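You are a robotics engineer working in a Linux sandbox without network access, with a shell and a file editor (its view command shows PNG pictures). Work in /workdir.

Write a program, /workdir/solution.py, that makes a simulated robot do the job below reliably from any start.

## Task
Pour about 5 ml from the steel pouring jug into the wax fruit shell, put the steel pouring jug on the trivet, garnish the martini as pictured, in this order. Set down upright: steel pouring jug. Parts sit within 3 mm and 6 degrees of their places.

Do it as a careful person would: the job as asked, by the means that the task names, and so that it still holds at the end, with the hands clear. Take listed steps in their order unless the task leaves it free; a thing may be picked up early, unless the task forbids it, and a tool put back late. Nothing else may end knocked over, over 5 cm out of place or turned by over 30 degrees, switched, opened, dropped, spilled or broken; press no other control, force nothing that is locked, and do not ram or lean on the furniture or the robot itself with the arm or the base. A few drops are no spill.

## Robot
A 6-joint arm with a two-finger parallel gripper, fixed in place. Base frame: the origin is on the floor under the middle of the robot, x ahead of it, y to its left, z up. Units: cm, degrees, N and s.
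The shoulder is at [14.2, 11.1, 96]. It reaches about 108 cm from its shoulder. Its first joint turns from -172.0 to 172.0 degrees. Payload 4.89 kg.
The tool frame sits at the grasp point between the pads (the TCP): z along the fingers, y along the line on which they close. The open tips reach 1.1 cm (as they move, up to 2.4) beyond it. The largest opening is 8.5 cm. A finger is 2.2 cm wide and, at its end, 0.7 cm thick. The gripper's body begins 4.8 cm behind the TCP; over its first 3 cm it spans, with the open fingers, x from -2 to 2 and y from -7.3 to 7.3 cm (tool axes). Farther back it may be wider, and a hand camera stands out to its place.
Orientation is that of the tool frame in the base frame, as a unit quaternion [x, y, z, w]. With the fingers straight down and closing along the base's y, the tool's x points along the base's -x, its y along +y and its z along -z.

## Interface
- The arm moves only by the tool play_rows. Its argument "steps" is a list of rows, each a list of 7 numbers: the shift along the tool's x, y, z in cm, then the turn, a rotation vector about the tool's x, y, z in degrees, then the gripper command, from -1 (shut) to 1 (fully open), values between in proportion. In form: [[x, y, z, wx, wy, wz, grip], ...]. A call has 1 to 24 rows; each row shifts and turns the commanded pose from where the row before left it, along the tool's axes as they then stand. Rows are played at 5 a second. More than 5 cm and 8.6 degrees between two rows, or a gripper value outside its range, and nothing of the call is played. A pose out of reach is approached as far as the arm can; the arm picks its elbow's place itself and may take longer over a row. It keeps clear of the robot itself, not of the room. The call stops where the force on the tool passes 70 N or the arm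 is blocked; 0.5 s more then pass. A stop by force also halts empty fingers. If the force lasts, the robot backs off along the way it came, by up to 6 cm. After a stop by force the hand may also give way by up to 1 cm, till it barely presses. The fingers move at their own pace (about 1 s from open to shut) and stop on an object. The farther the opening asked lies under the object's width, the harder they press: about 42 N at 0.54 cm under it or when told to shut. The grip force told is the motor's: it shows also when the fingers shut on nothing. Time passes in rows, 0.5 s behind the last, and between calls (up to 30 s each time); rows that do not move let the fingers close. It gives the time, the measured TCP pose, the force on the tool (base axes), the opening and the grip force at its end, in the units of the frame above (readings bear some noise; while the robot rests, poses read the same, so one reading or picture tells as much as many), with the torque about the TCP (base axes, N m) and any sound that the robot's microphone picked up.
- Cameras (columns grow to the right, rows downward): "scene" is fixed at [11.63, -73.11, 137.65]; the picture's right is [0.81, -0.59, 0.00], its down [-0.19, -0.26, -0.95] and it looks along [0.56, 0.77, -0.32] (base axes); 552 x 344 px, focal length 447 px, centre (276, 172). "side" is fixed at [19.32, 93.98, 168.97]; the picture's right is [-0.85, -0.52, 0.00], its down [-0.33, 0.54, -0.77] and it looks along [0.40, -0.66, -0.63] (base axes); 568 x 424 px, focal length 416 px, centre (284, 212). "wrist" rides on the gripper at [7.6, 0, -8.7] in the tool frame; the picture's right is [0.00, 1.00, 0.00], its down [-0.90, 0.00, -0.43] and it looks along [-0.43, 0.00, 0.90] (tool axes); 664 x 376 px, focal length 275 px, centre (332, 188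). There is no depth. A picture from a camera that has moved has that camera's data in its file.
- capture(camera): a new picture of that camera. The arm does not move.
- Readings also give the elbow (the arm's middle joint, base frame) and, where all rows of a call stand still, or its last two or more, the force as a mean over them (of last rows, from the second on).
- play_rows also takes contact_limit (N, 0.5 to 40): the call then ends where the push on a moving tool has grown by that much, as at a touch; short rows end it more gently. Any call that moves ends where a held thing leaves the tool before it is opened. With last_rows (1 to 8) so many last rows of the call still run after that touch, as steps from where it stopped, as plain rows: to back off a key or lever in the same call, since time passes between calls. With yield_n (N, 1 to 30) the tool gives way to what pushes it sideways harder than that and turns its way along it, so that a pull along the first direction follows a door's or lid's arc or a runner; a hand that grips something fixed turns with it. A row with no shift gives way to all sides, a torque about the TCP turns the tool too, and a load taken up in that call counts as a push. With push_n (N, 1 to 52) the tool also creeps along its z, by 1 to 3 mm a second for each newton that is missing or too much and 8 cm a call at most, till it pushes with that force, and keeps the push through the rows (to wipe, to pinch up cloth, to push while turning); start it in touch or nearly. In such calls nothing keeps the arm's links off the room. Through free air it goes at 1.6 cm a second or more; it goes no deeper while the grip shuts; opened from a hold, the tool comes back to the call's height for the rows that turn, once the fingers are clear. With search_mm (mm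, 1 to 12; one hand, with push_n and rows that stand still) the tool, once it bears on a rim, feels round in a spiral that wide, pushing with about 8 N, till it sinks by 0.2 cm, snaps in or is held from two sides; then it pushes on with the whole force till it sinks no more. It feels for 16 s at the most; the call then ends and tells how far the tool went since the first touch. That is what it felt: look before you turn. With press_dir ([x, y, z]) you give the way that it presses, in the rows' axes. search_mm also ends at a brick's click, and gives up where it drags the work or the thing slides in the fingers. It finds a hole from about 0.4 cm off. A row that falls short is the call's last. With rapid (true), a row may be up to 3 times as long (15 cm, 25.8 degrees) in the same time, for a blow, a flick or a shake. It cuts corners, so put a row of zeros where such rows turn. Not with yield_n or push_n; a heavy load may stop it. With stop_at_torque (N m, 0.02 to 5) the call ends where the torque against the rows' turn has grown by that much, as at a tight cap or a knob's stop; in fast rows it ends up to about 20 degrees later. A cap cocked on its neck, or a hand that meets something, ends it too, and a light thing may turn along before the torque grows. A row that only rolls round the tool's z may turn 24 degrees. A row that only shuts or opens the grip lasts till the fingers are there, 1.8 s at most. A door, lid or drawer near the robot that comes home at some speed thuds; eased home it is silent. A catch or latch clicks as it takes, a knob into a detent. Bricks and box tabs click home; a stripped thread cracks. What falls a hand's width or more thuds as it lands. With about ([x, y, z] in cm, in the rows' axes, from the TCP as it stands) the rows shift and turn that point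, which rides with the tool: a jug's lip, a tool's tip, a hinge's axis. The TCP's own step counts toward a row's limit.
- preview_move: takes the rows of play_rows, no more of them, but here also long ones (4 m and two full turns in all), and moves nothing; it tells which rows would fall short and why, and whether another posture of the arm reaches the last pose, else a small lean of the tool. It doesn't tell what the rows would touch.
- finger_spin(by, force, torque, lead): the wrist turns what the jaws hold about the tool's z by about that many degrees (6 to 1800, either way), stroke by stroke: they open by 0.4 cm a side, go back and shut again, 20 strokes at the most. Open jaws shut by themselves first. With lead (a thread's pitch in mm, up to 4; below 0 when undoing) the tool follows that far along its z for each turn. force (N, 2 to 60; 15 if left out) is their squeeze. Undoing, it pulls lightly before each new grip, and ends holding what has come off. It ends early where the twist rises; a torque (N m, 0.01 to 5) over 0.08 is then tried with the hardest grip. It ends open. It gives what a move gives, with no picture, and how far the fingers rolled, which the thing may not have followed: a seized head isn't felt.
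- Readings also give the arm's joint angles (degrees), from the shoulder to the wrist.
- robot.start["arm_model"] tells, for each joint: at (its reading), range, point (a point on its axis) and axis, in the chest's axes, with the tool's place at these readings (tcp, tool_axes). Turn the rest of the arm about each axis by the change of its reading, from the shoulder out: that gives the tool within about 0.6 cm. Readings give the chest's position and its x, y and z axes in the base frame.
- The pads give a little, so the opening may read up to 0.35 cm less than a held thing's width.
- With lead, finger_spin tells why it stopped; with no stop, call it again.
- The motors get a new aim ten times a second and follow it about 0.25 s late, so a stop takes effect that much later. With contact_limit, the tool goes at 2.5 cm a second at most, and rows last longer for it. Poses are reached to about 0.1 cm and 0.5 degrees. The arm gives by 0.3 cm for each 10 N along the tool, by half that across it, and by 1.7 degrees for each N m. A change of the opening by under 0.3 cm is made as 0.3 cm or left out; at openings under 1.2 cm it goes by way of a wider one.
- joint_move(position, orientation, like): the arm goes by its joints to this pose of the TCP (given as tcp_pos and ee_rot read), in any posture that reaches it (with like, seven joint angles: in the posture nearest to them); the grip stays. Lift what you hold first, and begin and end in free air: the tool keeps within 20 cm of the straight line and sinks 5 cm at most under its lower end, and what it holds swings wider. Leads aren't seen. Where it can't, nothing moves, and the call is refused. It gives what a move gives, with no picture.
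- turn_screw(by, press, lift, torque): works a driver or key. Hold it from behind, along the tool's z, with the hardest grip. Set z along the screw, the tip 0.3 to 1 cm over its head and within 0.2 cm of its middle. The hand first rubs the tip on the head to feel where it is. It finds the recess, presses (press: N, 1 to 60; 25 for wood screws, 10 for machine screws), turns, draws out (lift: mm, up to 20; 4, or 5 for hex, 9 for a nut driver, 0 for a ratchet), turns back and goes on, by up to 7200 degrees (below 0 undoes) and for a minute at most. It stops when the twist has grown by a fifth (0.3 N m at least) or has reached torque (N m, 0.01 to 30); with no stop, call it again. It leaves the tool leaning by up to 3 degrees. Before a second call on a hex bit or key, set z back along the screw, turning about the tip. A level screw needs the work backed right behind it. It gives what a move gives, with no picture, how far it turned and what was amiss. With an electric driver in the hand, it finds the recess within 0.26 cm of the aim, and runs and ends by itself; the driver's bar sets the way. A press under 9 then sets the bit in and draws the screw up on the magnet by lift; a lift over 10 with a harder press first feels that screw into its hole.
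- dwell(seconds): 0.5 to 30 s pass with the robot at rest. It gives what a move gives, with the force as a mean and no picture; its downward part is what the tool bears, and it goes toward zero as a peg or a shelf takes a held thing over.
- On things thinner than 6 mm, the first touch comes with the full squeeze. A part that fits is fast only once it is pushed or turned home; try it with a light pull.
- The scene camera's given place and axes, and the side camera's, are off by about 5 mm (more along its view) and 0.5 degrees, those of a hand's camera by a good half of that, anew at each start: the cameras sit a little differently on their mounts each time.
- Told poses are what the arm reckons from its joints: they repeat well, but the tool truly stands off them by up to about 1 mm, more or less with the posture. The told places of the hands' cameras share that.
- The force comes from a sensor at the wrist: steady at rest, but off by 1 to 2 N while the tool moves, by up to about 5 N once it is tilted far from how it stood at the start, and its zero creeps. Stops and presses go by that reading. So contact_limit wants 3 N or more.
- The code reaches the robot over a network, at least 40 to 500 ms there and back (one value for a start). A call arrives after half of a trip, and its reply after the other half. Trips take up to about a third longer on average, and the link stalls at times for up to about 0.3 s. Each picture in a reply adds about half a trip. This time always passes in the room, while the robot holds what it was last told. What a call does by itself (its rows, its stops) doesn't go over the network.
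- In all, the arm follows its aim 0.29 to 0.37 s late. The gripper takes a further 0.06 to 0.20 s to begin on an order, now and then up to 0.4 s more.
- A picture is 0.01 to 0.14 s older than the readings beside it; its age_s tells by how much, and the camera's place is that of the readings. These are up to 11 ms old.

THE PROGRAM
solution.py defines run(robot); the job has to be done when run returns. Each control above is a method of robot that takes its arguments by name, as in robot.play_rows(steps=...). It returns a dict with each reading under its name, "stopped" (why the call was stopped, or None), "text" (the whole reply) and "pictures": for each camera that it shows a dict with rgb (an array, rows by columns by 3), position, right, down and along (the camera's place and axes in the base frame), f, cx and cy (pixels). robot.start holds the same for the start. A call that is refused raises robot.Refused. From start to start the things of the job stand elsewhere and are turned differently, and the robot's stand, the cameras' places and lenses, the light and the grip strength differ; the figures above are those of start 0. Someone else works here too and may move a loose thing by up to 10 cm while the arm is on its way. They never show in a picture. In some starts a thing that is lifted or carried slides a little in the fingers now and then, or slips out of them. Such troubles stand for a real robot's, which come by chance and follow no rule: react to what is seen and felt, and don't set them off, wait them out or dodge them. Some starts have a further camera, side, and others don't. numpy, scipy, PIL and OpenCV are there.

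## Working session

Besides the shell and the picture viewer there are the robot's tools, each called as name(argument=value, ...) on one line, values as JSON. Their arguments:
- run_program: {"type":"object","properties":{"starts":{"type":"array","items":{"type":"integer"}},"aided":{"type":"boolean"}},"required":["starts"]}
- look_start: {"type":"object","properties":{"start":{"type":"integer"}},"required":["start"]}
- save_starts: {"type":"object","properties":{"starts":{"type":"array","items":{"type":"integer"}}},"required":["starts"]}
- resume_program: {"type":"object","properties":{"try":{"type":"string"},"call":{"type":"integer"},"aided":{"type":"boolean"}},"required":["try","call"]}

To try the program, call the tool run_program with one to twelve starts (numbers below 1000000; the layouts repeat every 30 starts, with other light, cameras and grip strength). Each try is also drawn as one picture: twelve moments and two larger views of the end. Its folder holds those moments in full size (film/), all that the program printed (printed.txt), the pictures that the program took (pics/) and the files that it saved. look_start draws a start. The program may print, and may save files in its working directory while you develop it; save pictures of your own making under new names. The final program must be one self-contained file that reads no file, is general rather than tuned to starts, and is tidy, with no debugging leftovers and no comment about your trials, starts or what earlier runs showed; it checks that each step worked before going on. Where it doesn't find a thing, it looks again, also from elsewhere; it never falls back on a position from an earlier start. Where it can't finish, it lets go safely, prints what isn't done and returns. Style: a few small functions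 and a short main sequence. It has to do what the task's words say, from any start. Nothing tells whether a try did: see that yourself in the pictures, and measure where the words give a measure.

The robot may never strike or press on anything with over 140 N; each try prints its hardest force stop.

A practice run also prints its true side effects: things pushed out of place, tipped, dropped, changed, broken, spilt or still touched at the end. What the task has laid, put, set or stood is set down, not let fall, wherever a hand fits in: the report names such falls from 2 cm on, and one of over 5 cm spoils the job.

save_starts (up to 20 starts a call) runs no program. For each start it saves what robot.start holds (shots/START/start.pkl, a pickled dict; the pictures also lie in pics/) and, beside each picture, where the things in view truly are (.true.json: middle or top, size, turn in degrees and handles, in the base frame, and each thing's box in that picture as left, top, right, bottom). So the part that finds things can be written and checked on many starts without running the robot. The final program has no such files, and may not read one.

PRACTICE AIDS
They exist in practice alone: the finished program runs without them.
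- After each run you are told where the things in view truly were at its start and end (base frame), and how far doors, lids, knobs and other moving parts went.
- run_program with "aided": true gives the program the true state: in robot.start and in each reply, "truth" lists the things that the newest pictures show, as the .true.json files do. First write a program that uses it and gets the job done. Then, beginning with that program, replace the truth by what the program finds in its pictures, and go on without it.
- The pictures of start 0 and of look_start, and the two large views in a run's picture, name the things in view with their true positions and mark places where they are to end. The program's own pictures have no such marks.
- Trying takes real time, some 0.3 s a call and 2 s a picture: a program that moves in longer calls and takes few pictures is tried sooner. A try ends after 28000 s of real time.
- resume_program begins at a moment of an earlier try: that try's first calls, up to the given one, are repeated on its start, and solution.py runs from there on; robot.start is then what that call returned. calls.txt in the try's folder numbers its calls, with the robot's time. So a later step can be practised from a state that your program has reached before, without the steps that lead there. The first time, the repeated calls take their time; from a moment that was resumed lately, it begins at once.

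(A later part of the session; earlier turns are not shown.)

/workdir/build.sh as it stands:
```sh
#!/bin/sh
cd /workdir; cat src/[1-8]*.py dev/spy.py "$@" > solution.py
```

```bash
cd /workdir && cat src/60_place.py; cat dev/spy.py dev/extra.py
```

```text
# ---------------------------------------------------------------- picking and placing

PADS = shift(z=.5)
PACE = {jug: .7, shell: .5, martini: .7}
NEARLY_HOME = .25
TRIES_ACROSS = np.outer((0, 0, 1, -1, 2, -2, 3, -3), .11 * Y)
TRIES_ROUND = np.vstack([np.zeros((2, 3)), ring(.15, n=6), ring(.3, n=6) @ turn(Z, 30)[:3, :3]])
STEM = [("green", [lathe((.07, 0), (.13, .06), (.16, .16), (.16, 3), n=12)])]


def back_off(thing):
    return shift(z=-max(4., 1.3 * thing.size))


def gap_for(width):
    return width + (1.2 if width > 2 else 1.7)


def access(thing, *without):
    """A measure of how freely the hand gets at a thing by a grip: below 0 if it doesn't."""
    hard, soft = Space(placed(thing)), Space(placed(thing, board, garnish_board, *without), 0)

    def room(T, width):
        poses = T, T @ back_off(thing), shift(z=3) @ T
        if any(hard.room(P, opening) < thing.margin for P, opening in [(T, width), *((P, gap_for(width)) for P in poses)]):
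            return -1.
        return min(soft.room(P, gap_for(width)) for P in poses)
    return room


def plan(arm, thing, seat):
    """The grip on a thing and its turn in a seat that suit the hand best, or None."""
    at_start, at_seat, options = access(thing), access(thing, seat.base), []
    for roll, (cost, grip, width) in itertools.product(thing.rolls if tilt_of(thing.pose) > 15 else [0], thing.grips):
        T = thing.pose @ pose(thing.middle) @ turn(Y, roll) @ inv(pose(thing.middle))
        A = T @ grip
        room = at_start(A, width)
        for yaw_cost, yaw in seat.yaws() if room > 0 else ():
            way = effort(arm.aim, A) + 1.5 * effort(A, seat.pose(yaw) @ grip)
            options.append((cost + yaw_cost + way + 6 * abs(A[2, 1]), room, T, grip, width, yaw))
    choice, least = None, np.inf
    for cost, room, T, grip, width, yaw in sorted(options, key=lambda option: option[0]):
        if cost < least:
            room = min(room, at_seat(seat.pose(yaw, NEARLY_HOME * bool(seat.look)) @ grip, width), 1.5)
            if room > 0 and cost + 1.5 * (1.5 - room) < least:
                thing.pose, choice, least = T, (grip, width, yaw), cost + 1.5 * (1.5 - room)
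    log("plan", thing.name, least, *([step_of(inv(FINGERS_DOWN) @ choice[0]), choice[1:]] if choice else []))
    return choice


def withdraw(arm, thing, width):
    arm.grip(gap_for(width))
    arm.move(arm.aim @ back_off(thing), .4)


def pick(arm, thing, grip, width):
    arm.grip(gap_for(width))
    seen = refit(thing, views_on_arrival(arm, thing.pose @ grip @ back_off(thing)))
    if thing is not martini or tilt_of(seen) > 15:
        thing.pose = seen
    if arm.move(thing.pose @ grip, .4, contact_limit=6):
        landing = step_of(inv(thing.pose @ grip) @ arm.tool)
        arm.grip(width - .6)
        log("gripped", thing.name, landing, arm.opening, arm.reading["gripper_force"], arm.reading["force"])
    if not (arm.grips() and -.6 < arm.opening - width < .5):
        withdraw(arm, thing, max(width, arm.opening) if arm.grips() else width)
        raise Trouble(f"the fingers missed the {thing.name}")
    thing.mark_seated(False)
    if thing.home is None and thing.sunk and tilt_of(thing.pose) < 15:
        thing.home = thing.pose
    arm.held, arm.hold, arm.taken = thing, inv(grip @ nudge(landing * [1, 0, 1, 0, 1, 0])), arm.aim
    if not arm.move(shift(z=thing.sunk + 2.5) @ arm.aim, .25):
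        raise Trouble(f"the {thing.name} did not come up")
    log("lifted", arm.opening, arm.reading["gripper_force"], arm.reading["force"])
    fit_hold(arm, [arm.look()])


def fit_hold(arm, views):
    """See that the hand still holds its thing, and correct the pose of a heavy one: it may have slid or turned between the pads."""
    looks, near = moved(inv(PADS) @ arm.hold, arm.held.held_looks), [copy.copy(view) for view in views]
    support, T = 1., np.eye(4)
    for view in near:
        view.tool, view.floor = inv(PADS), -99.
        view.remount(view.mount)
    if sum(len(uv) for *_, uv in edges(near[0], T, looks)) > 60:
        guesses = best([scan(looks, turn(Y, angle), near, lattice(.9, .1, (X, Z)), 1.5) for angle in range(-24, 25, 2)], 4)
        stay, *slid = (refine(looks, T, near, arm.held.play) for T in [T, *(T for _, T in guesses)])
        support, T = best([(stay[0] + .04, stay[1]), *slid])[0]
        log("hold", arm.held.name, stay[0], step_of(stay[1]), *([best(slid)[0][0], step_of(T)] if T is not stay[1] else []))
    if support < LEAST_SUPPORT * 1.3 or not arm.grips():
        raise Trouble(f"the {arm.held.name} has slipped in the fingers")
    arm.hold = PADS @ T @ inv(PADS) @ arm.hold
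    for view in views:
        view.hold = arm.hold


def let_go(arm):
    thing, arm.held = arm.held, None
    thing.sure = arm.grips()
    thing.pose = arm.tool @ arm.hold if thing.sure else rested(thing, pose(arm.tool[:3, 3]))
    withdraw(arm, thing, arm.opening)


def lower(arm, T, pace=.02, force=4):
    """Creep down to a pose, or a little past it, till something bears. Gives the height left."""
    arm.play(line(arm.aim, shift(z=-1) @ T, pace), contact_limit=force)
    return arm.tool[2, 3] - T[2, 3]


def steer(arm, *poses):
    """Go gently from pose to pose, making up for the arm's lag at each, till something bears."""
    for T in poses:
        if not arm.move(T, .2, contact_limit=6):
            break
        log("steered", (arm.tool - T)[:3, 3])
        arm.aim = arm.tool


def sight_foot(arm, view):
    """Correct how the blossom, or a sign held by its edges, has swung between the pads."""
    T, pivot = view.tool @ arm.hold, shift(z=apply(inv(arm.hold), (tip_reach(arm.opening) - .6) * Z)[2])
    looks, slack, reach = arm.held.looks, [.02, .02, .03, 5, 5, 0], 8
    if arm.held is blossom:
        looks, slack, reach, view = STEM, [.05, .05, .1, 2, 2, 0], 12, view.behind(T, blossom.pieces()[1:])
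    support, seen = refine(moved(inv(pivot), looks), T @ pivot, [view], slack, (reach, 8, 5, 3, 2, 2))
    log("stem", support, step_of(inv(T @ pivot) @ seen))
    if support > LEAST_SUPPORT:
        arm.hold = inv(view.tool) @ seen @ inv(pivot)


def sound(arm, seat, yaw, across):
    """Touch down beside a seat. That tells how high the held thing is, and a picture then shows it level with the hole."""
    T = seat.pose(yaw, seat.depth) @ inv(arm.hold)
    T = pose(across * np.copysign(.8, across @ (T @ arm.hold - T @ arm.mount)[:3, 3])) @ T
    arm.move(shift(z=1) @ T, .25, contact_limit=6)
    height = lower(arm, T)
    arm.hold = inv(arm.tool) @ shift(z=-height) @ arm.tool @ arm.hold
    log("sounded", arm.held.name, height)
    if arm.held.sunk:
        view = arm.look()
        if arm.held is blossom or arm.opening > 4:
            sight_foot(arm, view)
        shown = list(unhidden([view], seat.base, seat.base.pose))
        seat.base.pose = refine([seat.look], seat.base.pose, shown, [.1, .1, .03, 0, 0, 0], (4, 3, 2, 2))[1]
    arm.move(shift(z=.8) @ arm.aim, .25)


def heel_in(arm, seat, T, along):
    """Dip one end of a long or wide foot into its hole, push it to the wall there and right it. Gives the pose to lower it to, if it went in."""
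    mouth, tilt, dip = shift(z=seat.depth) @ T, min(12, 32 / seat.radius), .6 * seat.depth

    def heeled(way, angle, ahead, height):
        edge = pose((mouth @ arm.hold)[:3, 3] + seat.radius * way)
        return pose(ahead * way + height * Z) @ edge @ turn(np.cross(Z, way), angle) @ inv(edge) @ mouth

    def room_for(way):
        P = heeled(way, tilt, -.5, -dip)
        return min(space(arm.held).room(P, arm.opening), space(arm.held, seat.base).room(P, arm.opening, arm.load()))
    way = max((along, -along), key=lambda way: min(room_for(way), 1) + .1 * way @ T[:3, 2])
    log("heel", room_for(way), way @ T[:3, 2])
    steer(arm, heeled(way, tilt, -.5, .6), heeled(way, tilt, -.5, .3))
    note("hover", arm, heeled(way, tilt, -.5, .3), way, along)
    arm.play(line(arm.aim, heeled(way, tilt, -.5, -dip), .02), contact_limit=7)
    note("dip", arm, heeled(way, tilt, -.5, -dip), way, along)
    if arm.tool[2, 3] < heeled(way, tilt, 0, -.2)[2, 3]:
        arm.play(line(arm.aim, heeled(way, tilt, .4, -dip), .025), contact_limit=3)
        ahead = way @ (arm.tool - heeled(way, tilt, 0, -dip))[:3, 3]
        note("push", arm, heeled(way, tilt, 0, -dip), way, along)
        arm.move(heeled(way, 0, ahead + .05, -dip), .15, contact_limit=9)
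        note("right", arm, heeled(way, 0, ahead, -dip), way, along)
        if apart(arm.tool, T)[1] < 2:
            arm.aim = arm.tool
            return shift(z=(T - arm.tool)[2, 3]) @ arm.tool


def enter(arm, seat, yaw, offset):
    """Lower the held thing into its seat, a little along and across from where that seems to be. Tells whether it went in."""
    across = unit((seat.pose(yaw) if seat.period == 180 else arm.aim)[:3, 1] * (1, 1, 0))
    along = np.cross(across, Z)
    if seat.look:
        sound(arm, seat, yaw, across)
    T = pose(offset @ [along, across, Z]) @ seat.pose(yaw) @ inv(arm.hold)
    if not arm.grips() or space(arm.held).room(T, arm.opening) < -.15 - NEARLY_HOME:
        raise Trouble(f"the {arm.held.name} has slipped in the fingers")
    if not seat.radius:
        steer(arm, *(shift(z=seat.depth + above) @ T for above in ((.6, .3) if seat.look else (1.2, .8))))
    elif (T := heel_in(arm, seat, T, along)) is None:
        log("lowered", arm.held.name, offset[:2], "left", 9.)
        return False
    left = lower(arm, T, min(.012 + .008 * seat.depth, .025), 8 if seat.look else 4)
    log("lowered", arm.held.name, offset[:2], "left", left, (arm.tool - T)[:2, 3], arm.reading["force"])
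    return left < (NEARLY_HOME if seat.look else 1.2)


def line_up(arm, seat, yaw):
    """Bring the held thing over its seat, and look at both."""
    def tool(height):
        return seat.pose(yaw, height) @ inv(arm.hold)
    for _ in range(3):
        views = views_on_arrival(arm, tool(seat.depth + 2.5), PACE.get(arm.held, 1.))
        fit_hold(arm, views)
        if apart(arm.aim, tool(seat.depth + 2.5))[1] < 8 or space(arm.held).room(tool(0), arm.opening) < -.15 - NEARLY_HOME:
            break
    if seat.depth or seat is jug.seat:
        seat.base.pose = refit(seat.base, views, arm.held is not martini, [seat.look] * (arm.held is martini))


def insert(arm, seat, yaw):
    """Carry the held thing to a seat and leave it there, trying round the place if it lands on the rim."""
    for offset in TRIES_ACROSS if seat.radius or seat.period == 180 else TRIES_ROUND:
        line_up(arm, seat, yaw)
        if enter(arm, seat, yaw, offset):
            return let_go(arm)
        arm.move(shift(z=seat.depth + 1) @ arm.aim, .25)
    raise Trouble(f"the {arm.held.name} does not go in")


def put_back(arm):
    """Set down what the hand holds where it was taken from or, if there is no way there, right below."""
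    if arm.held and arm.grips():
        lay = tilt_of(arm.held.pose) > 15
        with contextlib.suppress(Trouble):
            fit_hold(arm, [arm.look()])
        target = arm.taken if lay else arm.held.pose @ inv(arm.hold)
        with contextlib.suppress(Trouble):
            arm.travel(shift(z=arm.held.sunk + 2.5 + lay * arm.held.size) @ target, .5)
        lower(arm, shift(z=(target - arm.aim)[2, 3]) @ arm.aim, force=10 if lay else 4)
        arm.hold = inv(target) @ arm.held.pose
    if arm.held:
        let_go(arm)


def is_seated(thing, views, strict):
    """Whether a thing sits in its seat, as closely as can be had (strict) or just well enough."""
    seat = thing.seat
    thing.mark_seated(False)
    if np.linalg.norm(thing.centre() - apply(seat.pose(), thing.middle)) < 2:
        seat.base.pose = refit(seat.base, views)
        D = inv(seat.pose()) @ thing.pose
        placed_well = np.linalg.norm(apply(D, thing.middle) - thing.middle) < (.5 if seat.depth else 1.2)
        upright = tilt_of(D) < (4.3 if strict and thing is blossom else 8)
        square = thing is not martini or abs(bearing(D[:, 0])) < (2.6 if strict else 4.5)
        log("seated", thing.name, apply(D, thing.middle) - thing.middle, tilt_of(D), wrap(bearing(D[:, 0]), seat.period))
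        thing.mark_seated(placed_well and upright and square)
    return thing.seated


def free_seats(thing, lean=None, period=15):
    """Places on the freest parts of the table."""
    others = Space(placed(thing), 0)
    places = [(others.gap(np.r_[apply(trivet.pose, place + 3 * Z), 0][None]), place) for place in block((-27, -22), range(0, 40, 4), [0])]
    return [Seat(trivet, pose(place), 0, period, lean=lean) for _, place in best(places, 3)]


def ways_on(thing):
    """The seats to take a thing to next, best first. A fallen one may first be stood on the table (the squat swirl rights itself there),
    go back into the slot it came from, or be laid with its top toward the robot."""
    seat, fallen = thing.seat, tilt_of(thing.pose) > 15
    if fallen and thing in (shot, swirl):
        yield from free_seats(thing, pose(Z * 1.6 * np.sin(np.radians(tilt_of(thing.pose))), thing.pose[:3, :3]) if thing is swirl else None)
    yield seat
    if fallen and thing.home is not None:
        slot = Thing("slot", [], seat.mouth[:3, 3], [seat.look], place=thing.home @ shift(z=thing.sunk) @ inv(seat.mouth))
        yield replace(seat, base=slot, depth=thing.sunk)
    if fallen and thing is not swirl:
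        lying = turn(Z, 180 - bearing(thing.falls[0][:, 2])) @ thing.falls[0] @ inv(pose(thing.middle))
        yield from free_seats(thing, shift(z=-apply(lying, np.vstack(thing.pieces()))[:, 2].min()) @ lying, 360)


def transfer(arm, thing):
    """Take a thing to the best seat that it can be brought to in one grip."""
    for seat in ways_on(thing):
        if choice := plan(arm, thing, seat):
            grip, width, yaw = choice
            pick(arm, thing, grip, width)
            return insert(arm, seat, yaw)
    raise Trouble(f"no way to get hold of the {thing.name}")


def assemble(arm, thing):
    """Bring a thing to its seat and see that it sits there."""
    if not thing.seat.base.sure:
        locate(arm, thing.seat.base)
    for tries_left in range(4, -1, -1):
        if is_seated(thing, locate(arm, thing), strict=tries_left > 1):
            return
        if tries_left:
            transfer(arm, thing)
    raise Trouble(f"the {thing.name} does not sit right")


def stand_up(arm, thing):
    """Stand a thing up if it has fallen over."""
    if tilt_of(thing.pose) > 15 and locate(arm, thing) and tilt_of(thing.pose) > 15:
        transfer(arm, thing)


import pickle,time,traceback,builtins
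np.set_printoptions(precision=2,suppress=True,linewidth=250)
SPY=None
def log(*a):
    f=lambda x: '%.2f'%x if isinstance(x,(float,np.floating)) else str(np.round(np.array(x,float),2)) if isinstance(x,(list,tuple)) else str(x)
    builtins.print('%4.0f v%d c%d'%(SPY.t,SPY.n,SPY.calls),*map(f,a),file=open('log.txt','a'))
def print(*a,**k):
    log('PRINT',*a); builtins.print('[%.0f]'%SPY.t,*a,**k)
class Spy:
    def __init__(s,robot):
        s.t=0; s.r=robot; s.start=robot.start; s.Refused=robot.Refused; s.truth={}; s.last=robot.start; s.note(robot.start); s.n=0; s.calls=0; s.arm=None
    def note(s,rep):
        s.t=rep.get('time_s',s.t+.4)
        for t in rep.get('truth',[]): s.truth[t['name']]=t
    def capture(s,camera):
        rep=s.r.capture(camera=camera); s.note(rep); s.n+=1; s.calls+=1; arm=s.arm
        tag='/'.join(f.name for f in traceback.extract_stack()[:-2] if f.name in globals() and f.name not in('run','_run','attempt','views_from'))
        extra=dict(mount=arm.mount,offset=arm.picture_offset,held=arm.held and arm.held.name,hold=arm.hold,poses={t.name:t.pose for t in THINGS})
        pickle.dump(dict(rep,t=s.t,tag=tag,last={k:v for k,v in s.last.items() if k not in('pictures','truth')},all=s.truth,**extra),open(f'v{s.n:03d}.pkl','wb'))
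        return rep
    def __getattr__(s,name):
        def call(**kw):
            s.last=getattr(s.r,name)(**kw); s.note(s.last); s.calls+=1
            if s.last.get('stopped') and not 'contact_limit' in kw or 'sound' in s.last: log('STOP',s.last.get('stopped'),s.last.get('sound'),s.last.get('opening'),s.last.get('gripper_force'))
            return s.last
        return call
_Arm=Arm
class Arm(_Arm):
    def __init__(s,robot):
        global SPY
        SPY=Spy(robot); SPY.arm=s; _Arm.__init__(s,SPY)
GIVE={}
F0=np.zeros(3)
def note(name,arm,T,way,along):
    global F0
    R=np.array([way,np.cross(Z,along),Z]); f=np.array(arm.reading['force'])
    if name=='hover': F0=f
    log('note',name,R@(arm.tool-T)[:3,3],'%.1f'%apart(arm.tool,T)[1],(R@(f-F0)).round(1),'S' if arm.reading['stopped'] else '-')


_attempt=attempt
def attempt(arm, step, *arguments):
    log('STEP',step.__name__,*[a.name for a in arguments if hasattr(a,'name')])
    if SPY.t>LIMIT and step is not clear_away: return False
    return _attempt(arm, step, *arguments) or (step not in (survey,calibrate) and not (arguments and arguments[0] is martini) and not builtins.print('FAILED',step.__name__))
LIMIT=1400
```

```bash
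cd /workdir && grep -n "def \|class " dev/mock2.py | head -30; grep -n "dwell" dev/mock2.py dev/mock.py
```

```text
4:def one(k,verbose=False):
29:    def read(s,*a): s.n=getattr(s,'n',0)+1; return s.n*.8
31:    def lower(arm,P,*a,**k): arm.move(P); return 0.
34:    def let_go(arm):
39:    def pick(arm,th,grip,width,*a): m.w=width; pk(arm,th,grip,width,*a)
42:    def rep2(stopped=None): m.o=max(m.o,m.w); return rep(stopped)
45:    def plan(arm,th,seat):
61:    def route(A,B,o,load,ob,pace,*a):
dev/mock.py:22:    def dwell(s,seconds): s.t+=seconds; return s.rep()
```

```bash
cd /workdir && time OMP_NUM_THREADS=1 timeout 400 python dev/mock2.py 0 3 2>&1 | tail -12; ./build.sh dev/extra.py; rm -rf dev/src_028; cp -r src dev/src_028
```

```text
start 0 t 518 pics 162 cpu 16 !Done.
start 3 t 506 pics 160 cpu 15 !Done.
real	0m17.444s
user	0m31.834s
sys	0m0.527s
```

run_program(starts=[44,64,66,71,72,76,77,79,81,83,84,86], aided=true)

```text
start 44: the program ran to its end; ended at 1453 s after 714 calls; force stops 0; side effects: pot tipped; picture: runs/028_start44/film.png
truly, at the start (base frame, cm): steel pouring jug middle [62.1, -17.2, 97.8], turned 61.0 degrees; wax fruit shell middle [61.9, -2.6, 91.1], turned -104.0 degrees; trivet top [81.5, -34.5, 91.8], turned -90.0 degrees; serving board middle [60.2, 19.1, 90.9], turned -66.0 degrees; martini candle middle [71.7, 60.1, 99.9], turned -1.0 degrees; shot glass candle middle [64.6, 41.1, 95.6], turned -14.0 degrees; wax cream swirl middle [59.5, 47.8, 92.4], turned -90.0 degrees; name sign middle [52.8, 42.4, 92.4], turned -90.0 degrees; wax jasmine blossom middle [62.3, 62.9, 91.0], turned 18.0 degrees; wax lime slice middle [54.2, 57.9, 92.4], turned -90.0 degrees; striped wax straw middle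 [69.8, 40.6, 94.2], turned -90.0 degrees
truly, at the end (base frame, cm): steel pouring jug middle [78.6, -30.5, 98.3], turned -21.0 degrees; wax fruit shell middle [61.9, -2.6, 91.1], turned -104.0 degrees; trivet top [81.5, -34.5, 91.8], turned -90.0 degrees; serving board middle [60.3, 19.1, 90.9], turned -66.0 degrees; martini candle middle [59.0, 25.1, 99.8], turned -66.0 degrees; shot glass candle middle [65.4, 14.8, 95.3], turned -51.0 degrees; wax cream swirl middle [65.3, 14.8, 97.8], turned -90.0 degrees; name sign middle [52.8, 42.4, 92.4], turned -90.0 degrees; wax jasmine blossom middle [62.3, 62.9, 91.0], turned 18.0 degrees; wax lime slice middle [54.2, 57.9, 92.4], turned -90.0 degrees; striped wax straw middle [69.8, 40.6, 94.2], turned -90.0 degrees
truly, parts that move: kitchen scale tare button slides from 0 (shut) to 2 (open) mm: -0 at the start, -0 to -0 on the way, -0 at the end; hot plate dial turns from 0 (shut) to 240 (open) degrees: 0 at the start, 0 to 0 on the way, 0 at the end; garland stem turns from 0 (shut) to 70 (open) degrees: -0.1 at the start, -0.1 to 0.6 on the way, 0.6 at the end; thermometer needle turns from -45 (shut) to 225 (open) degrees: 0 at the start, 0 to 0 on the way, 0 at the end; garland stem turns from 0 (shut) to 70 (open) degrees: 0.6 at the start, 0.6 to 0.6 on the way, 0.6 at the end; garland stem turns from 0 (shut) to 70 (open) degrees: 0 at the start, 0 to 0 on the way, 0 at the end; garland stem turns from 0 (shut) to 70 (open) degrees: 0 at the start, 0 to 0 on the way, 0 at the end; garland stem turns from 0 (shut) to 70 (open) degrees: -0.1 at the start, -0.1 to -0.1 on the way, -0.1 at the end
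[485] the steel pouring jug has slid in the fingers
[601] the steel pouring jug has slid in the fingers
[944] the steel pouring jug was not found
[1073] the steel pouring jug was not found
[1210] the steel pouring jug was not found
FAILED park_jug
[1453] Not done: placing the wax jasmine blossom, placing the name sign, placing the striped wax straw, placing the wax lime slice, placing the wax fruit shell

start 64: the program ran to its end; ended at 2109 s after 1255 calls; force stops 0; side effects: none; picture: runs/028_start64/film.png
truly, at the start (base frame, cm): steel pouring jug middle [43.7, -19.9, 97.8], turned 19.0 degrees; wax fruit shell middle [47.8, -2.0, 91.1], turned -84.0 degrees; trivet top [66.5, -34.5, 91.8], turned -90.0 degrees; serving board middle [44.9, 17.3, 90.9], turned 22.0 degrees; martini candle middle [53.2, 72.4, 94.2], turned -3.0 degrees; shot glass candle middle [41.1, 30.2, 92.0], turned -4.0 degrees; wax cream swirl middle [47.7, 38.1, 92.4], turned -3.0 degrees; name sign middle [37.3, 42.6, 92.4], turned -92.0 degrees; wax jasmine blossom middle [40.2, 61.6, 91.5], turned -126.0 degrees; wax lime slice middle [39.4, 58.0, 92.4], turned -92.0 degrees; striped wax straw middle [54.3, 40.0, 94.2], turned -92.0 degrees; trivet middle [66.5, -34.5, 90.9], turned -90.0 degrees
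truly, at the end (base frame, cm): steel pouring jug middle [65.0, -36.0, 99.6], turned 45.0 degrees; wax fruit shell middle [46.2, -10.7, 91.1], turned -69.0 degrees; trivet top [66.5, -34.5, 91.8], turned -90.0 degrees; serving board middle [44.9, 17.4, 90.9], turned 21.0 degrees; martini candle middle [38.9, 16.4, 99.8], turned 22.0 degrees; shot glass candle middle [40.5, 28.5, 92.0], turned -10.0 degrees; wax cream swirl middle [47.7, 38.1, 92.4], turned -3.0 degrees; name sign middle [37.3, 42.6, 92.4], turned -92.0 degrees; wax jasmine blossom middle [40.2, 61.6, 91.5], turned -126.0 degrees; wax lime slice middle [39.4, 58.0, 92.4], turned -92.0 degrees; striped wax straw middle [54.3, 40.0, 94.2], turned -92.0 degrees; martini leaflet middle [71.8, 33.0, 103.3], turned -85.0 degrees; garnish board middle [46.1, 48.8, 90.7], turned -92.0 degrees
truly, parts that move: hot plate dial turns from 0 (shut) to 240 (open) degrees: 0 at the start, 0 to 0 on the way, 0 at the end; kitchen scale tare button slides from 0 (shut) to 2 (open) mm: -0 at the start, -0 to -0 on the way, -0 at the end; garland stem turns from 0 (shut) to 70 (open) degrees: 0 at the start, 0 to 0.6 on the way, 0.6 at the end
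[302] the wax fruit shell is not where it was
[771] the shot glass candle does not go in
[981] the shot glass candle does not go in
[1193] the shot glass candle does not go in
FAILED stand_up
[1576] the shot glass candle does not go in
[1816] the shot glass candle does not go in
[2058] the shot glass candle does not go in
FAILED assemble
[2109] Not done: placing the wax cream swirl, placing the wax jasmine blossom, placing the name sign, placing the striped wax straw, placing the wax lime slice, placing the wax fruit shell

start 66: the program did not end by itself; ended at 78 s after 33 calls; force stops 0; side effects: none; picture: runs/028_start66/film.png
truly, at the start (base frame, cm): steel pouring jug middle [65.5, -14.0, 97.8], turned 92.0 degrees; wax fruit shell middle [61.8, -1.5, 91.1], turned -74.0 degrees; trivet top [81.5, -34.5, 91.8], turned -90.0 degrees; serving board middle [59.2, 16.3, 90.9], turned 147.0 degrees; martini candle middle [67.5, 59.8, 99.9], turned -116.0 degrees; shot glass candle middle [57.2, 39.2, 95.6], turned -159.0 degrees; wax cream swirl middle [47.2, 60.1, 91.7], turned 179.0 degrees; name sign middle [52.3, 43.0, 92.4], turned -90.0 degrees; wax jasmine blossom middle [52.3, 52.0, 92.3], turned -90.0 degrees; wax lime slice middle [53.8, 58.5, 92.4], turned -90.0 degrees; striped wax straw middle [69.3, 41.0, 94.2], turned -90.0 degrees
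truly, at the end (base frame, cm): steel pouring jug middle [65.5, -14.0, 97.8], turned 92.0 degrees; wax fruit shell middle [61.8, -1.5, 91.1], turned -74.0 degrees; trivet top [81.5, -34.5, 91.8], turned -90.0 degrees; serving board middle [59.2, 16.3, 90.9], turned 147.0 degrees; martini candle middle [67.5, 59.8, 99.9], turned -116.0 degrees; shot glass candle middle [57.2, 39.2, 95.6], turned -159.0 degrees; wax cream swirl middle [47.2, 60.1, 91.7], turned 179.0 degrees; name sign middle [52.3, 43.0, 92.4], turned -90.0 degrees; wax jasmine blossom middle [52.3, 52.0, 92.3], turned -90.0 degrees; wax lime slice middle [53.8, 58.5, 92.4], turned -90.0 degrees; striped wax straw middle [69.3, 41.0, 94.2], turned -90.0 degrees; garnish board middle [60.8, 49.5, 90.7], turned -90.0 degrees; martini leaflet middle [85.2, 25.3, 103.3], turned -91.0 degrees; kitchen scale tare button middle [74.4, 67.5, 91.9], slid to -0.0 (shut 0.0, open 0.2); kitchen scale middle [83.0, 73.0, 90.9], turned -90.0 degrees; cardboard wick holder middle [105.8, 38.4, 106.6], turned -90.0 degrees
truly, parts that move: kitchen scale tare button slides from 0 (shut) to 2 (open) mm: -0 at the start, -0 to -0 on the way, -0 at the end

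start 71: the program ran to its end; ended at 1233 s after 522 calls; force stops 0; side effects: none; picture: runs/028_start71/film.png
truly, at the start (base frame, cm): steel pouring jug middle [64.1, -9.1, 97.8], turned 63.0 degrees; wax fruit shell middle [62.4, 6.4, 91.1], turned -80.0 degrees; trivet top [81.5, -29.5, 91.8], turned -90.0 degrees; serving board middle [59.0, 25.3, 90.9], turned 24.0 degrees; martini candle middle [63.0, 63.7, 99.9], turned 87.0 degrees; shot glass candle middle [63.5, 49.7, 95.6], turned 165.0 degrees; wax cream swirl middle [54.3, 42.3, 91.8], turned -26.0 degrees; name sign middle [51.6, 49.0, 92.4], turned -92.0 degrees; wax jasmine blossom middle [52.0, 58.0, 92.3], turned -92.0 degrees; wax lime slice middle [53.7, 64.4, 92.4], turned -92.0 degrees; striped wax straw middle [68.5, 46.3, 94.2], turned -92.0 degrees
truly, at the end (base frame, cm): steel pouring jug middle [79.5, -29.9, 99.6], turned 12.0 degrees; wax fruit shell middle [55.3, 24.7, 108.0], turned 22.0 degrees; trivet top [81.5, -29.5, 91.8], turned -90.0 degrees; serving board middle [59.0, 25.2, 90.9], turned 24.0 degrees; martini candle middle [53.0, 23.8, 99.8], turned 22.0 degrees; shot glass candle middle [63.2, 30.4, 95.3], turned -170.0 degrees; wax cream swirl middle [63.2, 30.4, 97.8], turned -135.0 degrees; name sign middle [67.6, 24.5, 92.8], turned -156.0 degrees; wax jasmine blossom middle [61.3, 22.0, 92.6], turned -95.0 degrees; wax lime slice middle [51.1, 21.9, 108.2], turned -157.0 degrees; striped wax straw middle [50.9, 26.0, 109.3], turned -131.0 degrees
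truly, parts that move: kitchen scale tare button slides from 0 (shut) to 2 (open) mm: -0 at the start, -0 to -0 on the way, -0 at the end; hot plate dial turns from 0 (shut) to 240 (open) degrees: 0 at the start, 0 to 0 on the way, 0 at the end; garland stem turns from 0 (shut) to 70 (open) degrees: 0 at the start, 0 to 0 on the way, 0 at the end
[1233] Done.

start 72: the simulator could not run this start; take another

start 76: the simulator could not run this start; take another

start 77: the simulator could not run this start; take another

start 79: the simulator could not run this start; take another

start 81: the program ran to its end; ended at 1252 s after 546 calls; force stops 0; side effects: none; picture: runs/028_start81/film.png
truly, at the start (base frame, cm): steel pouring jug middle [62.3, -13.6, 97.8], turned 112.0 degrees; wax fruit shell middle [62.2, -0.2, 91.1], turned -84.0 degrees; trivet top [86.5, -34.5, 91.8], turned -90.0 degrees; serving board middle [65.5, 19.2, 90.9], turned 78.0 degrees; martini candle middle [71.5, 54.5, 99.9], turned -90.0 degrees; shot glass candle middle [76.4, 44.6, 95.6], turned 2.0 degrees; wax cream swirl middle [69.9, 46.1, 92.4], turned 1.0 degrees; name sign middle [57.5, 42.5, 92.4], turned -90.0 degrees; wax jasmine blossom middle [63.2, 36.7, 92.0], turned 97.0 degrees; wax lime slice middle [59.0, 58.0, 92.4], turned -90.0 degrees; striped wax straw middle [74.5, 40.5, 94.2], turned -90.0 degrees
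truly, at the end (base frame, cm): steel pouring jug middle [86.1, -36.7, 99.6], turned 75.0 degrees; wax fruit shell middle [63.5, 16.1, 108.0], turned -86.0 degrees; trivet top [86.5, -34.5, 91.8], turned -90.0 degrees; serving board middle [65.4, 19.3, 90.9], turned 78.0 degrees; martini candle middle [62.9, 13.8, 99.8], turned 74.0 degrees; shot glass candle middle [63.8, 25.8, 95.3], turned 34.0 degrees; wax cream swirl middle [63.8, 25.9, 97.8], turned 0.0 degrees; name sign middle [71.2, 25.7, 92.8], turned -102.0 degrees; wax jasmine blossom middle [69.5, 19.2, 92.6], turned 138.0 degrees; wax lime slice middle [63.2, 11.1, 108.2], turned -105.0 degrees; striped wax straw middle [59.8, 13.3, 109.3], turned -90.0 degrees
truly, parts that move: kitchen scale tare button slides from 0 (shut) to 2 (open) mm: -0 at the start, -0 to -0 on the way, -0 at the end; hot plate dial turns from 0 (shut) to 240 (open) degrees: 0 at the start, 0 to 0 on the way, 0 at the end; garland stem turns from 0 (shut) to 70 (open) degrees: 0 at the start, 0 to 0 on the way, 0 at the end
[298] the fingers missed the steel pouring jug
[348] the fingers missed the steel pouring jug
[400] the fingers missed the steel pouring jug
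FAILED pour
[1252] Done.

start 83: the simulator could not run this start; take another

start 84: the program ran to its end; ended at 1331 s after 643 calls; force stops 0; side effects: none; picture: runs/028_start84/film.png
truly, at the start (base frame, cm): steel pouring jug middle [52.4, -21.6, 97.8], turned -9.0 degrees; wax fruit shell middle [52.4, -8.6, 91.1], turned -108.0 degrees; trivet top [71.5, -39.5, 91.8], turned -90.0 degrees; serving board middle [47.9, 15.3, 90.9], turned 112.0 degrees; martini candle middle [55.4, 44.9, 99.9], turned 81.0 degrees; shot glass candle middle [46.8, 35.4, 95.6], turned 99.0 degrees; wax cream swirl middle [44.5, 57.4, 91.7], turned 116.0 degrees; name sign middle [42.5, 37.5, 92.4], turned -90.0 degrees; wax jasmine blossom middle [37.1, 41.1, 91.0], turned -88.0 degrees; wax lime slice middle [44.0, 53.0, 92.4], turned -90.0 degrees; striped wax straw middle [59.5, 35.5, 94.2], turned -90.0 degrees; garnish board middle [51.0, 44.0, 90.7], turned -90.0 degrees; martini leaflet middle [74.6, 21.8, 103.3], turned -91.0 degrees; kitchen scale tare button middle [64.4, 62.5, 91.9], slid to -0.0 (shut 0.0, open 0.2)
truly, at the end (base frame, cm): steel pouring jug middle [69.4, -40.1, 99.6], turned 13.0 degrees; wax fruit shell middle [48.2, 11.6, 108.0], turned -52.0 degrees; trivet top [71.5, -39.5, 91.8], turned -90.0 degrees; serving board middle [47.9, 15.4, 90.9], turned 112.0 degrees; martini candle middle [49.1, 9.4, 99.8], turned 111.0 degrees; shot glass candle middle [42.9, 19.8, 95.3], turned 91.0 degrees; wax cream swirl middle [43.0, 19.8, 97.8], turned 61.0 degrees; name sign middle [49.0, 23.9, 92.8], turned -68.0 degrees; wax jasmine blossom middle [51.4, 17.6, 92.6], turned -66.0 degrees; wax lime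 slice middle [50.9, 7.5, 108.2], turned -67.0 degrees; striped wax straw middle [46.9, 7.3, 109.3], turned -143.0 degrees; martini leaflet middle [74.6, 21.8, 103.3], turned -91.0 degrees; garnish board middle [51.1, 44.0, 90.7], turned -90.0 degrees
truly, parts that move: kitchen scale tare button slides from 0 (shut) to 2 (open) mm: -0 at the start, -0 to -0 on the way, -0 at the end; hot plate dial turns from 0 (shut) to 240 (open) degrees: 0 at the start, 0 to 0 on the way, 0 at the end; garland stem turns from 0 (shut) to 70 (open) degrees: 0 at the start, 0 to 0.6 on the way, 0.6 at the end
[332] the fingers missed the steel pouring jug
[1176] the martini candle is not where it was
[1331] Done.

start 86: the simulator could not run this start; take another
```

```bash
cd /workdir; for s in 44 64 66 71 72 76 77 79 81 83 84 86; do d=runs/028_start$s; echo "== $s $(ls $d 2>/dev/null | wc -l) files; log mtime $(stat -c %y $d/log.txt 2>/dev/null | cut -c12-19)"; tail -2 $d/log.txt 2>/dev/null | cut -c1-200; cat $d/printed.txt 2>/dev/null | tail -3 | cut -c1-200; done; free -m; nproc; df -h /workdir /tmp | cat
```

```text
== 44 313 files; log mtime 02:39:44
1449 v306 c713 STEP clear_away
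1453 v306 c714 PRINT Not done: placing the wax jasmine blossom, placing the name sign, placing the striped wax straw, placing the wax lime slice, placing the wax fruit shell
[1210] the steel pouring jug was not found
FAILED park_jug
[1453] Not done: placing the wax jasmine blossom, placing the name sign, placing the striped wax straw, placing the wax lime slice, placing the wax fruit shell
== 64 429 files; log mtime 02:57:41
2105 v422 c1254 STEP clear_away
2109 v422 c1255 PRINT Not done: placing the wax cream swirl, placing the wax jasmine blossom, placing the name sign, placing the striped wax straw, placing the wax lime slice, placing the wax fruit sh
[2058] the shot glass candle does not go in
FAILED assemble
[2109] Not done: placing the wax cream swirl, placing the wax jasmine blossom, placing the name sign, placing the striped wax straw, placing the wax lime slice, placing the wax fruit shell
== 66 17 files; log mtime 01:41:57
  67 v10 c31 sweep name sign [ 0.78 52.29 42.91 92.9 ]
  73 v10 c32 sweep wax cream swirl [ 0.84 47.18 59.99 91.64]
== 71 199 files; log mtime 02:27:01
1230 v192 c521 STEP clear_away
1233 v192 c522 PRINT Done.
[1233] Done.
== 72 14 files; log mtime 01:49:53
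  87 v10 c31 sweep name sign [ 0.66 47.73 57.43 92.9 ]
  88 v10 c32 sweep wax cream swirl [ 0.8  48.52 50.69 91.65]
== 76 14 files; log mtime 01:49:51
  82 v10 c31 sweep name sign [ 0.7  49.67 42.7  92.9 ]
  83 v10 c32 sweep wax cream swirl [ 0.71 48.11 49.29 92.4 ]
== 77 14 files; log mtime 01:48:17
  69 v10 c28 sweep shot glass candle [ 0.62 48.6  49.56 95.9 ]
  70 v10 c29 sweep wax lime slice [ 0.77 44.24 66.83 92.4 ]
== 79 14 files; log mtime 01:48:58
  68 v10 c31 sweep name sign [ 0.75 45.33 48.36 92.9 ]
  69 v10 c32 sweep wax cream swirl [ 0.72 50.6  59.81 92.4 ]
== 81 200 files; log mtime 02:21:59
1248 v193 c545 STEP clear_away
1252 v193 c546 PRINT Done.
[400] the fingers missed the steel pouring jug
FAILED pour
[1252] Done.
== 83 14 files; log mtime 01:49:41
  82 v10 c31 sweep name sign [ 0.6  42.95 53.29 92.9 ]
  84 v10 c32 sweep wax cream swirl [ 0.78 38.32 64.84 91.85]
== 84 256 files; log mtime 02:32:52
1327 v249 c642 STEP clear_away
1331 v249 c643 PRINT Done.
[332] the fingers missed the steel pouring jug
[1176] the martini candle is not where it was
[1331] Done.
== 86 14 files; log mtime 01:49:28
  82 v10 c31 sweep name sign [ 0.77 47.57 47.48 92.9 ]
  84 v10 c32 sweep wax cream swirl [ 0.84 50.48 40.66 91.74]
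               total        used        free      shared  buff/cache   available
Mem:            3984         431        2842          13         970        3552
Swap:              0           0           0
2
Filesystem      Size  Used Avail Use% Mounted on
/dev/vda        252G   20G   62G  25% /
/dev/vda        252G   20G   62G  25% /
```

```bash
cd /workdir && for s in 44 81 84; do echo == $s; grep -n -E "STEP|PRINT|gripped|lifted|STOP|hold steel" runs/028_start$s/log.txt | head -32 | cut -c1-210; done
```

```text
== 44
1:   0 v0 c0 STEP survey
26: 345 v40 c94 STEP calibrate
29: 379 v49 c113 STEP pour
34: 424 v61 c140 gripped steel pouring jug [ 0.05  0.04 -0.02  0.23 -0.08  0.2 ] 0.88 20.70 [-0.4  2.3  3.5]
35: 426 v61 c141 lifted 0.88 20.50 [-0.8  1.3 -1.2]
36: 426 v62 c142 hold steel pouring jug 0.23 [ 0.02 -0.01  0.03  0.46 -0.14  0.16] 0.48 [-0.19 -0.04  0.03 -0.63  1.15  1.29]
37: 433 v63 c145 hold steel pouring jug 0.66 [ 0.12 -0.21 -0.18 -1.01  0.42  1.56]
55: 485 v73 c168 PRINT the steel pouring jug has slid in the fingers
56: 485 v74 c169 hold steel pouring jug 0.35 [-0.2   0.    0.06 -0.48  2.42 -1.6 ] 0.56 [-0.62  0.04 -0.13 -0.77  7.78 -0.71]
61: 544 v86 c202 gripped steel pouring jug [ 0.01  0.   -0.04  0.19  0.13  0.02] 0.88 20.60 [-0.2  3.1  5.4]
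62: 545 v86 c203 lifted 0.88 21.40 [-1.   1.  -1.3]
63: 546 v87 c204 hold steel pouring jug 0.22 [ 0.03 -0.01  0.04  0.07 -0.84  0.77] 0.52 [-0.22  0.03  0.01 -0.13  0.27  1.36]
64: 552 v88 c207 hold steel pouring jug 0.55 [ 0.13 -0.12 -0.13 -1.02  1.21  1.92]
82: 601 v98 c230 PRINT the steel pouring jug has slid in the fingers
83: 601 v99 c231 hold steel pouring jug 0.57 [-0.47  0.08 -0.07  0.62  4.76 -2.88]
88: 658 v111 c264 gripped steel pouring jug [ 0.01  0.02 -0.03  0.25 -0.21  0.13] 0.92 20.70 [0.  2.1 5.3]
89: 660 v111 c265 lifted 0.88 20.40 [-0.9  0.9 -1.2]
90: 661 v112 c266 hold steel pouring jug 0.49 [-0.06 -0.16 -0.02 -1.63  0.45  1.99]
91: 667 v113 c269 hold steel pouring jug 0.52 [ 0.1  -0.02 -0.17  1.07  0.28  0.03]
145: 786 v141 c327 STEP park_jug
146: 787 v142 c328 hold steel pouring jug 0.21 [-0.19 -0.07  0.15  0.3  -1.59 -1.36] 0.51 [-0.24 -0.06  0.87  0.33  6.25 -0.28]
147: 799 v144 c334 hold steel pouring jug 0.43 [ 0.05 -0.23 -0.13 -0.03  1.79 -0.74] 0.61 [-0.01 -0.37 -0.04 -1.39  3.48 -1.34]
165: 944 v183 c417 PRINT the steel pouring jug was not found
179:1073 v222 c496 PRINT the steel pouring jug was not found
193:1210 v261 c575 PRINT the steel pouring jug was not found
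194:1210 v261 c575 STEP survey_garnish
197:1241 v268 c594 STEP stand_up shot glass candle
198:1241 v268 c594 STEP stand_up wax cream swirl
199:1241 v268 c594 STEP assemble martini candle
203:1271 v274 c610 gripped martini candle [ 0.    0.02  0.05 -0.13 -0.06 -0.24] 0.76 20.70 [0.9 0.4 2.6]
204:1273 v274 c611 lifted 0.76 21.00 [ 0.5  1.  -0.5]
220:1322 v281 c637 STEP assemble shot glass candle
== 81
1:   0 v0 c0 STEP survey
18: 192 v16 c45 STEP calibrate
21: 235 v25 c64 STEP pour
26: 298 v37 c92 PRINT the fingers missed the steel pouring jug
31: 348 v48 c118 PRINT the fingers missed the steel pouring jug
36: 400 v59 c144 PRINT the fingers missed the steel pouring jug
37: 400 v59 c144 STEP park_jug
41: 428 v65 c159 gripped steel pouring jug [ 0.07 -0.01 -0.06  0.06  0.02  0.12] 0.93 23.20 [-0.4  0.7  3.2]
42: 430 v65 c160 lifted 0.90 23.00 [ 1.2 -0.6 -3.1]
43: 431 v66 c161 hold steel pouring jug 0.68 [ 0.01  0.25 -0.16  1.13  0.95 -2.13]
44: 439 v68 c165 hold steel pouring jug 0.88 [-0.04  0.03  0.04  0.74 -0.37  0.32]
52: 462 v71 c176 STEP survey_garnish
56: 525 v78 c197 STEP stand_up shot glass candle
57: 525 v78 c197 STEP stand_up wax cream swirl
58: 525 v78 c197 STEP assemble martini candle
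62: 554 v83 c210 gripped martini candle [ 0.02 -0.04 -0.05 -0.17 -0.05 -0.08] 0.77 23.10 [-3.7  0.2  2.9]
63: 556 v83 c211 lifted 0.77 23.40 [-4.1  0.3 -1.2]
81: 643 v93 c247 gripped martini candle [-0.01  0.05 -0.01 -0.1   0.09 -0.1 ] 0.77 22.70 [ 3.8 -0.8  0.3]
82: 645 v93 c248 lifted 0.77 22.90 [ 4.1 -0.4 -3.5]
98: 696 v100 c272 STEP assemble shot glass candle
102: 724 v105 c285 gripped shot glass candle [ 0.01 -0.02  0.09 -0.11  0.05  0.14] 4.22 17.60 [-0.4  0.8 -0.1]
103: 726 v105 c286 lifted 4.22 17.30 [-0.6  0.  -1.8]
117: 779 v112 c312 STEP assemble wax cream swirl
121: 806 v118 c327 gripped wax cream swirl [-0.02  0.    0.01 -0.11  0.04 -0.18] 3.20 17.80 [-0.6 -0.2 -0.5]
122: 808 v118 c328 lifted 3.20 17.90 [-0.7  0.   0. ]
130: 843 v125 c347 STEP assemble wax jasmine blossom
134: 876 v131 c362 gripped wax jasmine blossom [ 0.03  0.08 -0.    0.33 -0.07  0.19] 3.55 18.40 [ 2.6  0.5 -0.2]
135: 879 v131 c363 lifted 3.55 17.50 [ 2.6  0.  -1.1]
145: 928 v138 c385 STEP assemble name sign
149: 960 v144 c400 gripped name sign [ 0.01 -0.08 -0.01 -0.01  0.26 -0.35] 0.32 18.10 [-3.   0.   0.6]
150: 963 v144 c401 lifted 0.29 17.50 [-1.5  0.8  0.7]
164:1014 v151 c424 STEP assemble striped wax straw
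== 84
1:   0 v0 c0 STEP survey
22: 249 v28 c69 STEP calibrate
25: 283 v37 c88 STEP pour
30: 332 v49 c116 PRINT the fingers missed the steel pouring jug
35: 377 v61 c143 gripped steel pouring jug [-0.03  0.07 -0.01  0.05  0.14  0.2 ] 0.89 34.50 [ 2.4 -1.1  2. ]
36: 379 v61 c144 lifted 0.89 34.40 [ 0.8 -0.5 -4.4]
37: 380 v62 c145 hold steel pouring jug 0.31 [-0.03 -0.03 -0.01  0.13 -0.66  1.3 ] 0.47 [-0.34 -0.07  0.33 -0.21 -0.25  1.09]
38: 393 v63 c149 hold steel pouring jug 0.47 [-0.01  0.02 -0.03  0.69  0.55 -0.67]
82: 498 v86 c197 STEP park_jug
83: 498 v87 c198 hold steel pouring jug 0.42 [ 0.01 -0.05  0.09 -1.47  4.74  1.89] 0.48 [-0.01 -0.02  0.05 -0.03  6.39  0.35]
84: 514 v90 c205 hold steel pouring jug 0.72 [ 0.03 -0.4  -0.21 -1.3   1.01  0.02]
92: 536 v93 c216 STEP survey_garnish
95: 574 v100 c237 STEP stand_up shot glass candle
96: 574 v100 c237 STEP stand_up wax cream swirl
100: 600 v105 c250 gripped wax cream swirl [-0.01  0.08 -0.01 -0.07 -0.32 -0.4 ] 3.18 20.50 [ 0.7 -0.6  0.4]
101: 602 v105 c251 lifted 3.18 21.00 [ 0.6 -1.2 -0.9]
105: 632 v109 c265 STEP assemble martini candle
109: 664 v115 c280 gripped martini candle [ 0.03 -0.03 -0.02  0.14 -0.1  -0.02] 0.78 34.40 [ 2.1 -0.7 -0.3]
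110: 666 v115 c281 lifted 0.78 35.30 [ 2.  -0.6 -3.8]
126: 714 v122 c306 STEP assemble shot glass candle
130: 739 v128 c321 gripped shot glass candle [ 0.   -0.04 -0.03  0.07  0.09  0.34] 4.22 20.00 [ 0.5 -0.4  1. ]
131: 741 v128 c322 lifted 4.22 20.70 [ 0.4 -1.  -2.2]
145: 781 v134 c344 STEP assemble wax cream swirl
149: 812 v140 c360 gripped wax cream swirl [ 0.05 -0.02 -0.03 -0.11  0.01 -0.  ] 3.15 20.00 [ 0.5 -0.8  0.4]
150: 814 v140 c361 lifted 3.15 19.80 [ 0.3 -0.1 -0.2]
158: 850 v146 c380 STEP assemble wax jasmine blossom
162: 878 v151 c393 gripped wax jasmine blossom [-0.01  0.04 -0.03 -0.02  0.29 -0.11] 3.48 20.20 [ 1.1  0.2 -0.1]
163: 880 v151 c394 lifted 3.48 20.20 [ 1.1  0.2 -0.4]
173: 929 v158 c417 STEP assemble name sign
177: 952 v164 c432 gripped name sign [-0.03 -0.04 -0.03  0.05 -0.17  0.26] 0.30 29.40 [-0.5 -1.8 -0.1]
178: 954 v164 c433 lifted 0.30 29.70 [ 0.  -1.4  0.1]
192: 997 v171 c456 STEP assemble striped wax straw
```

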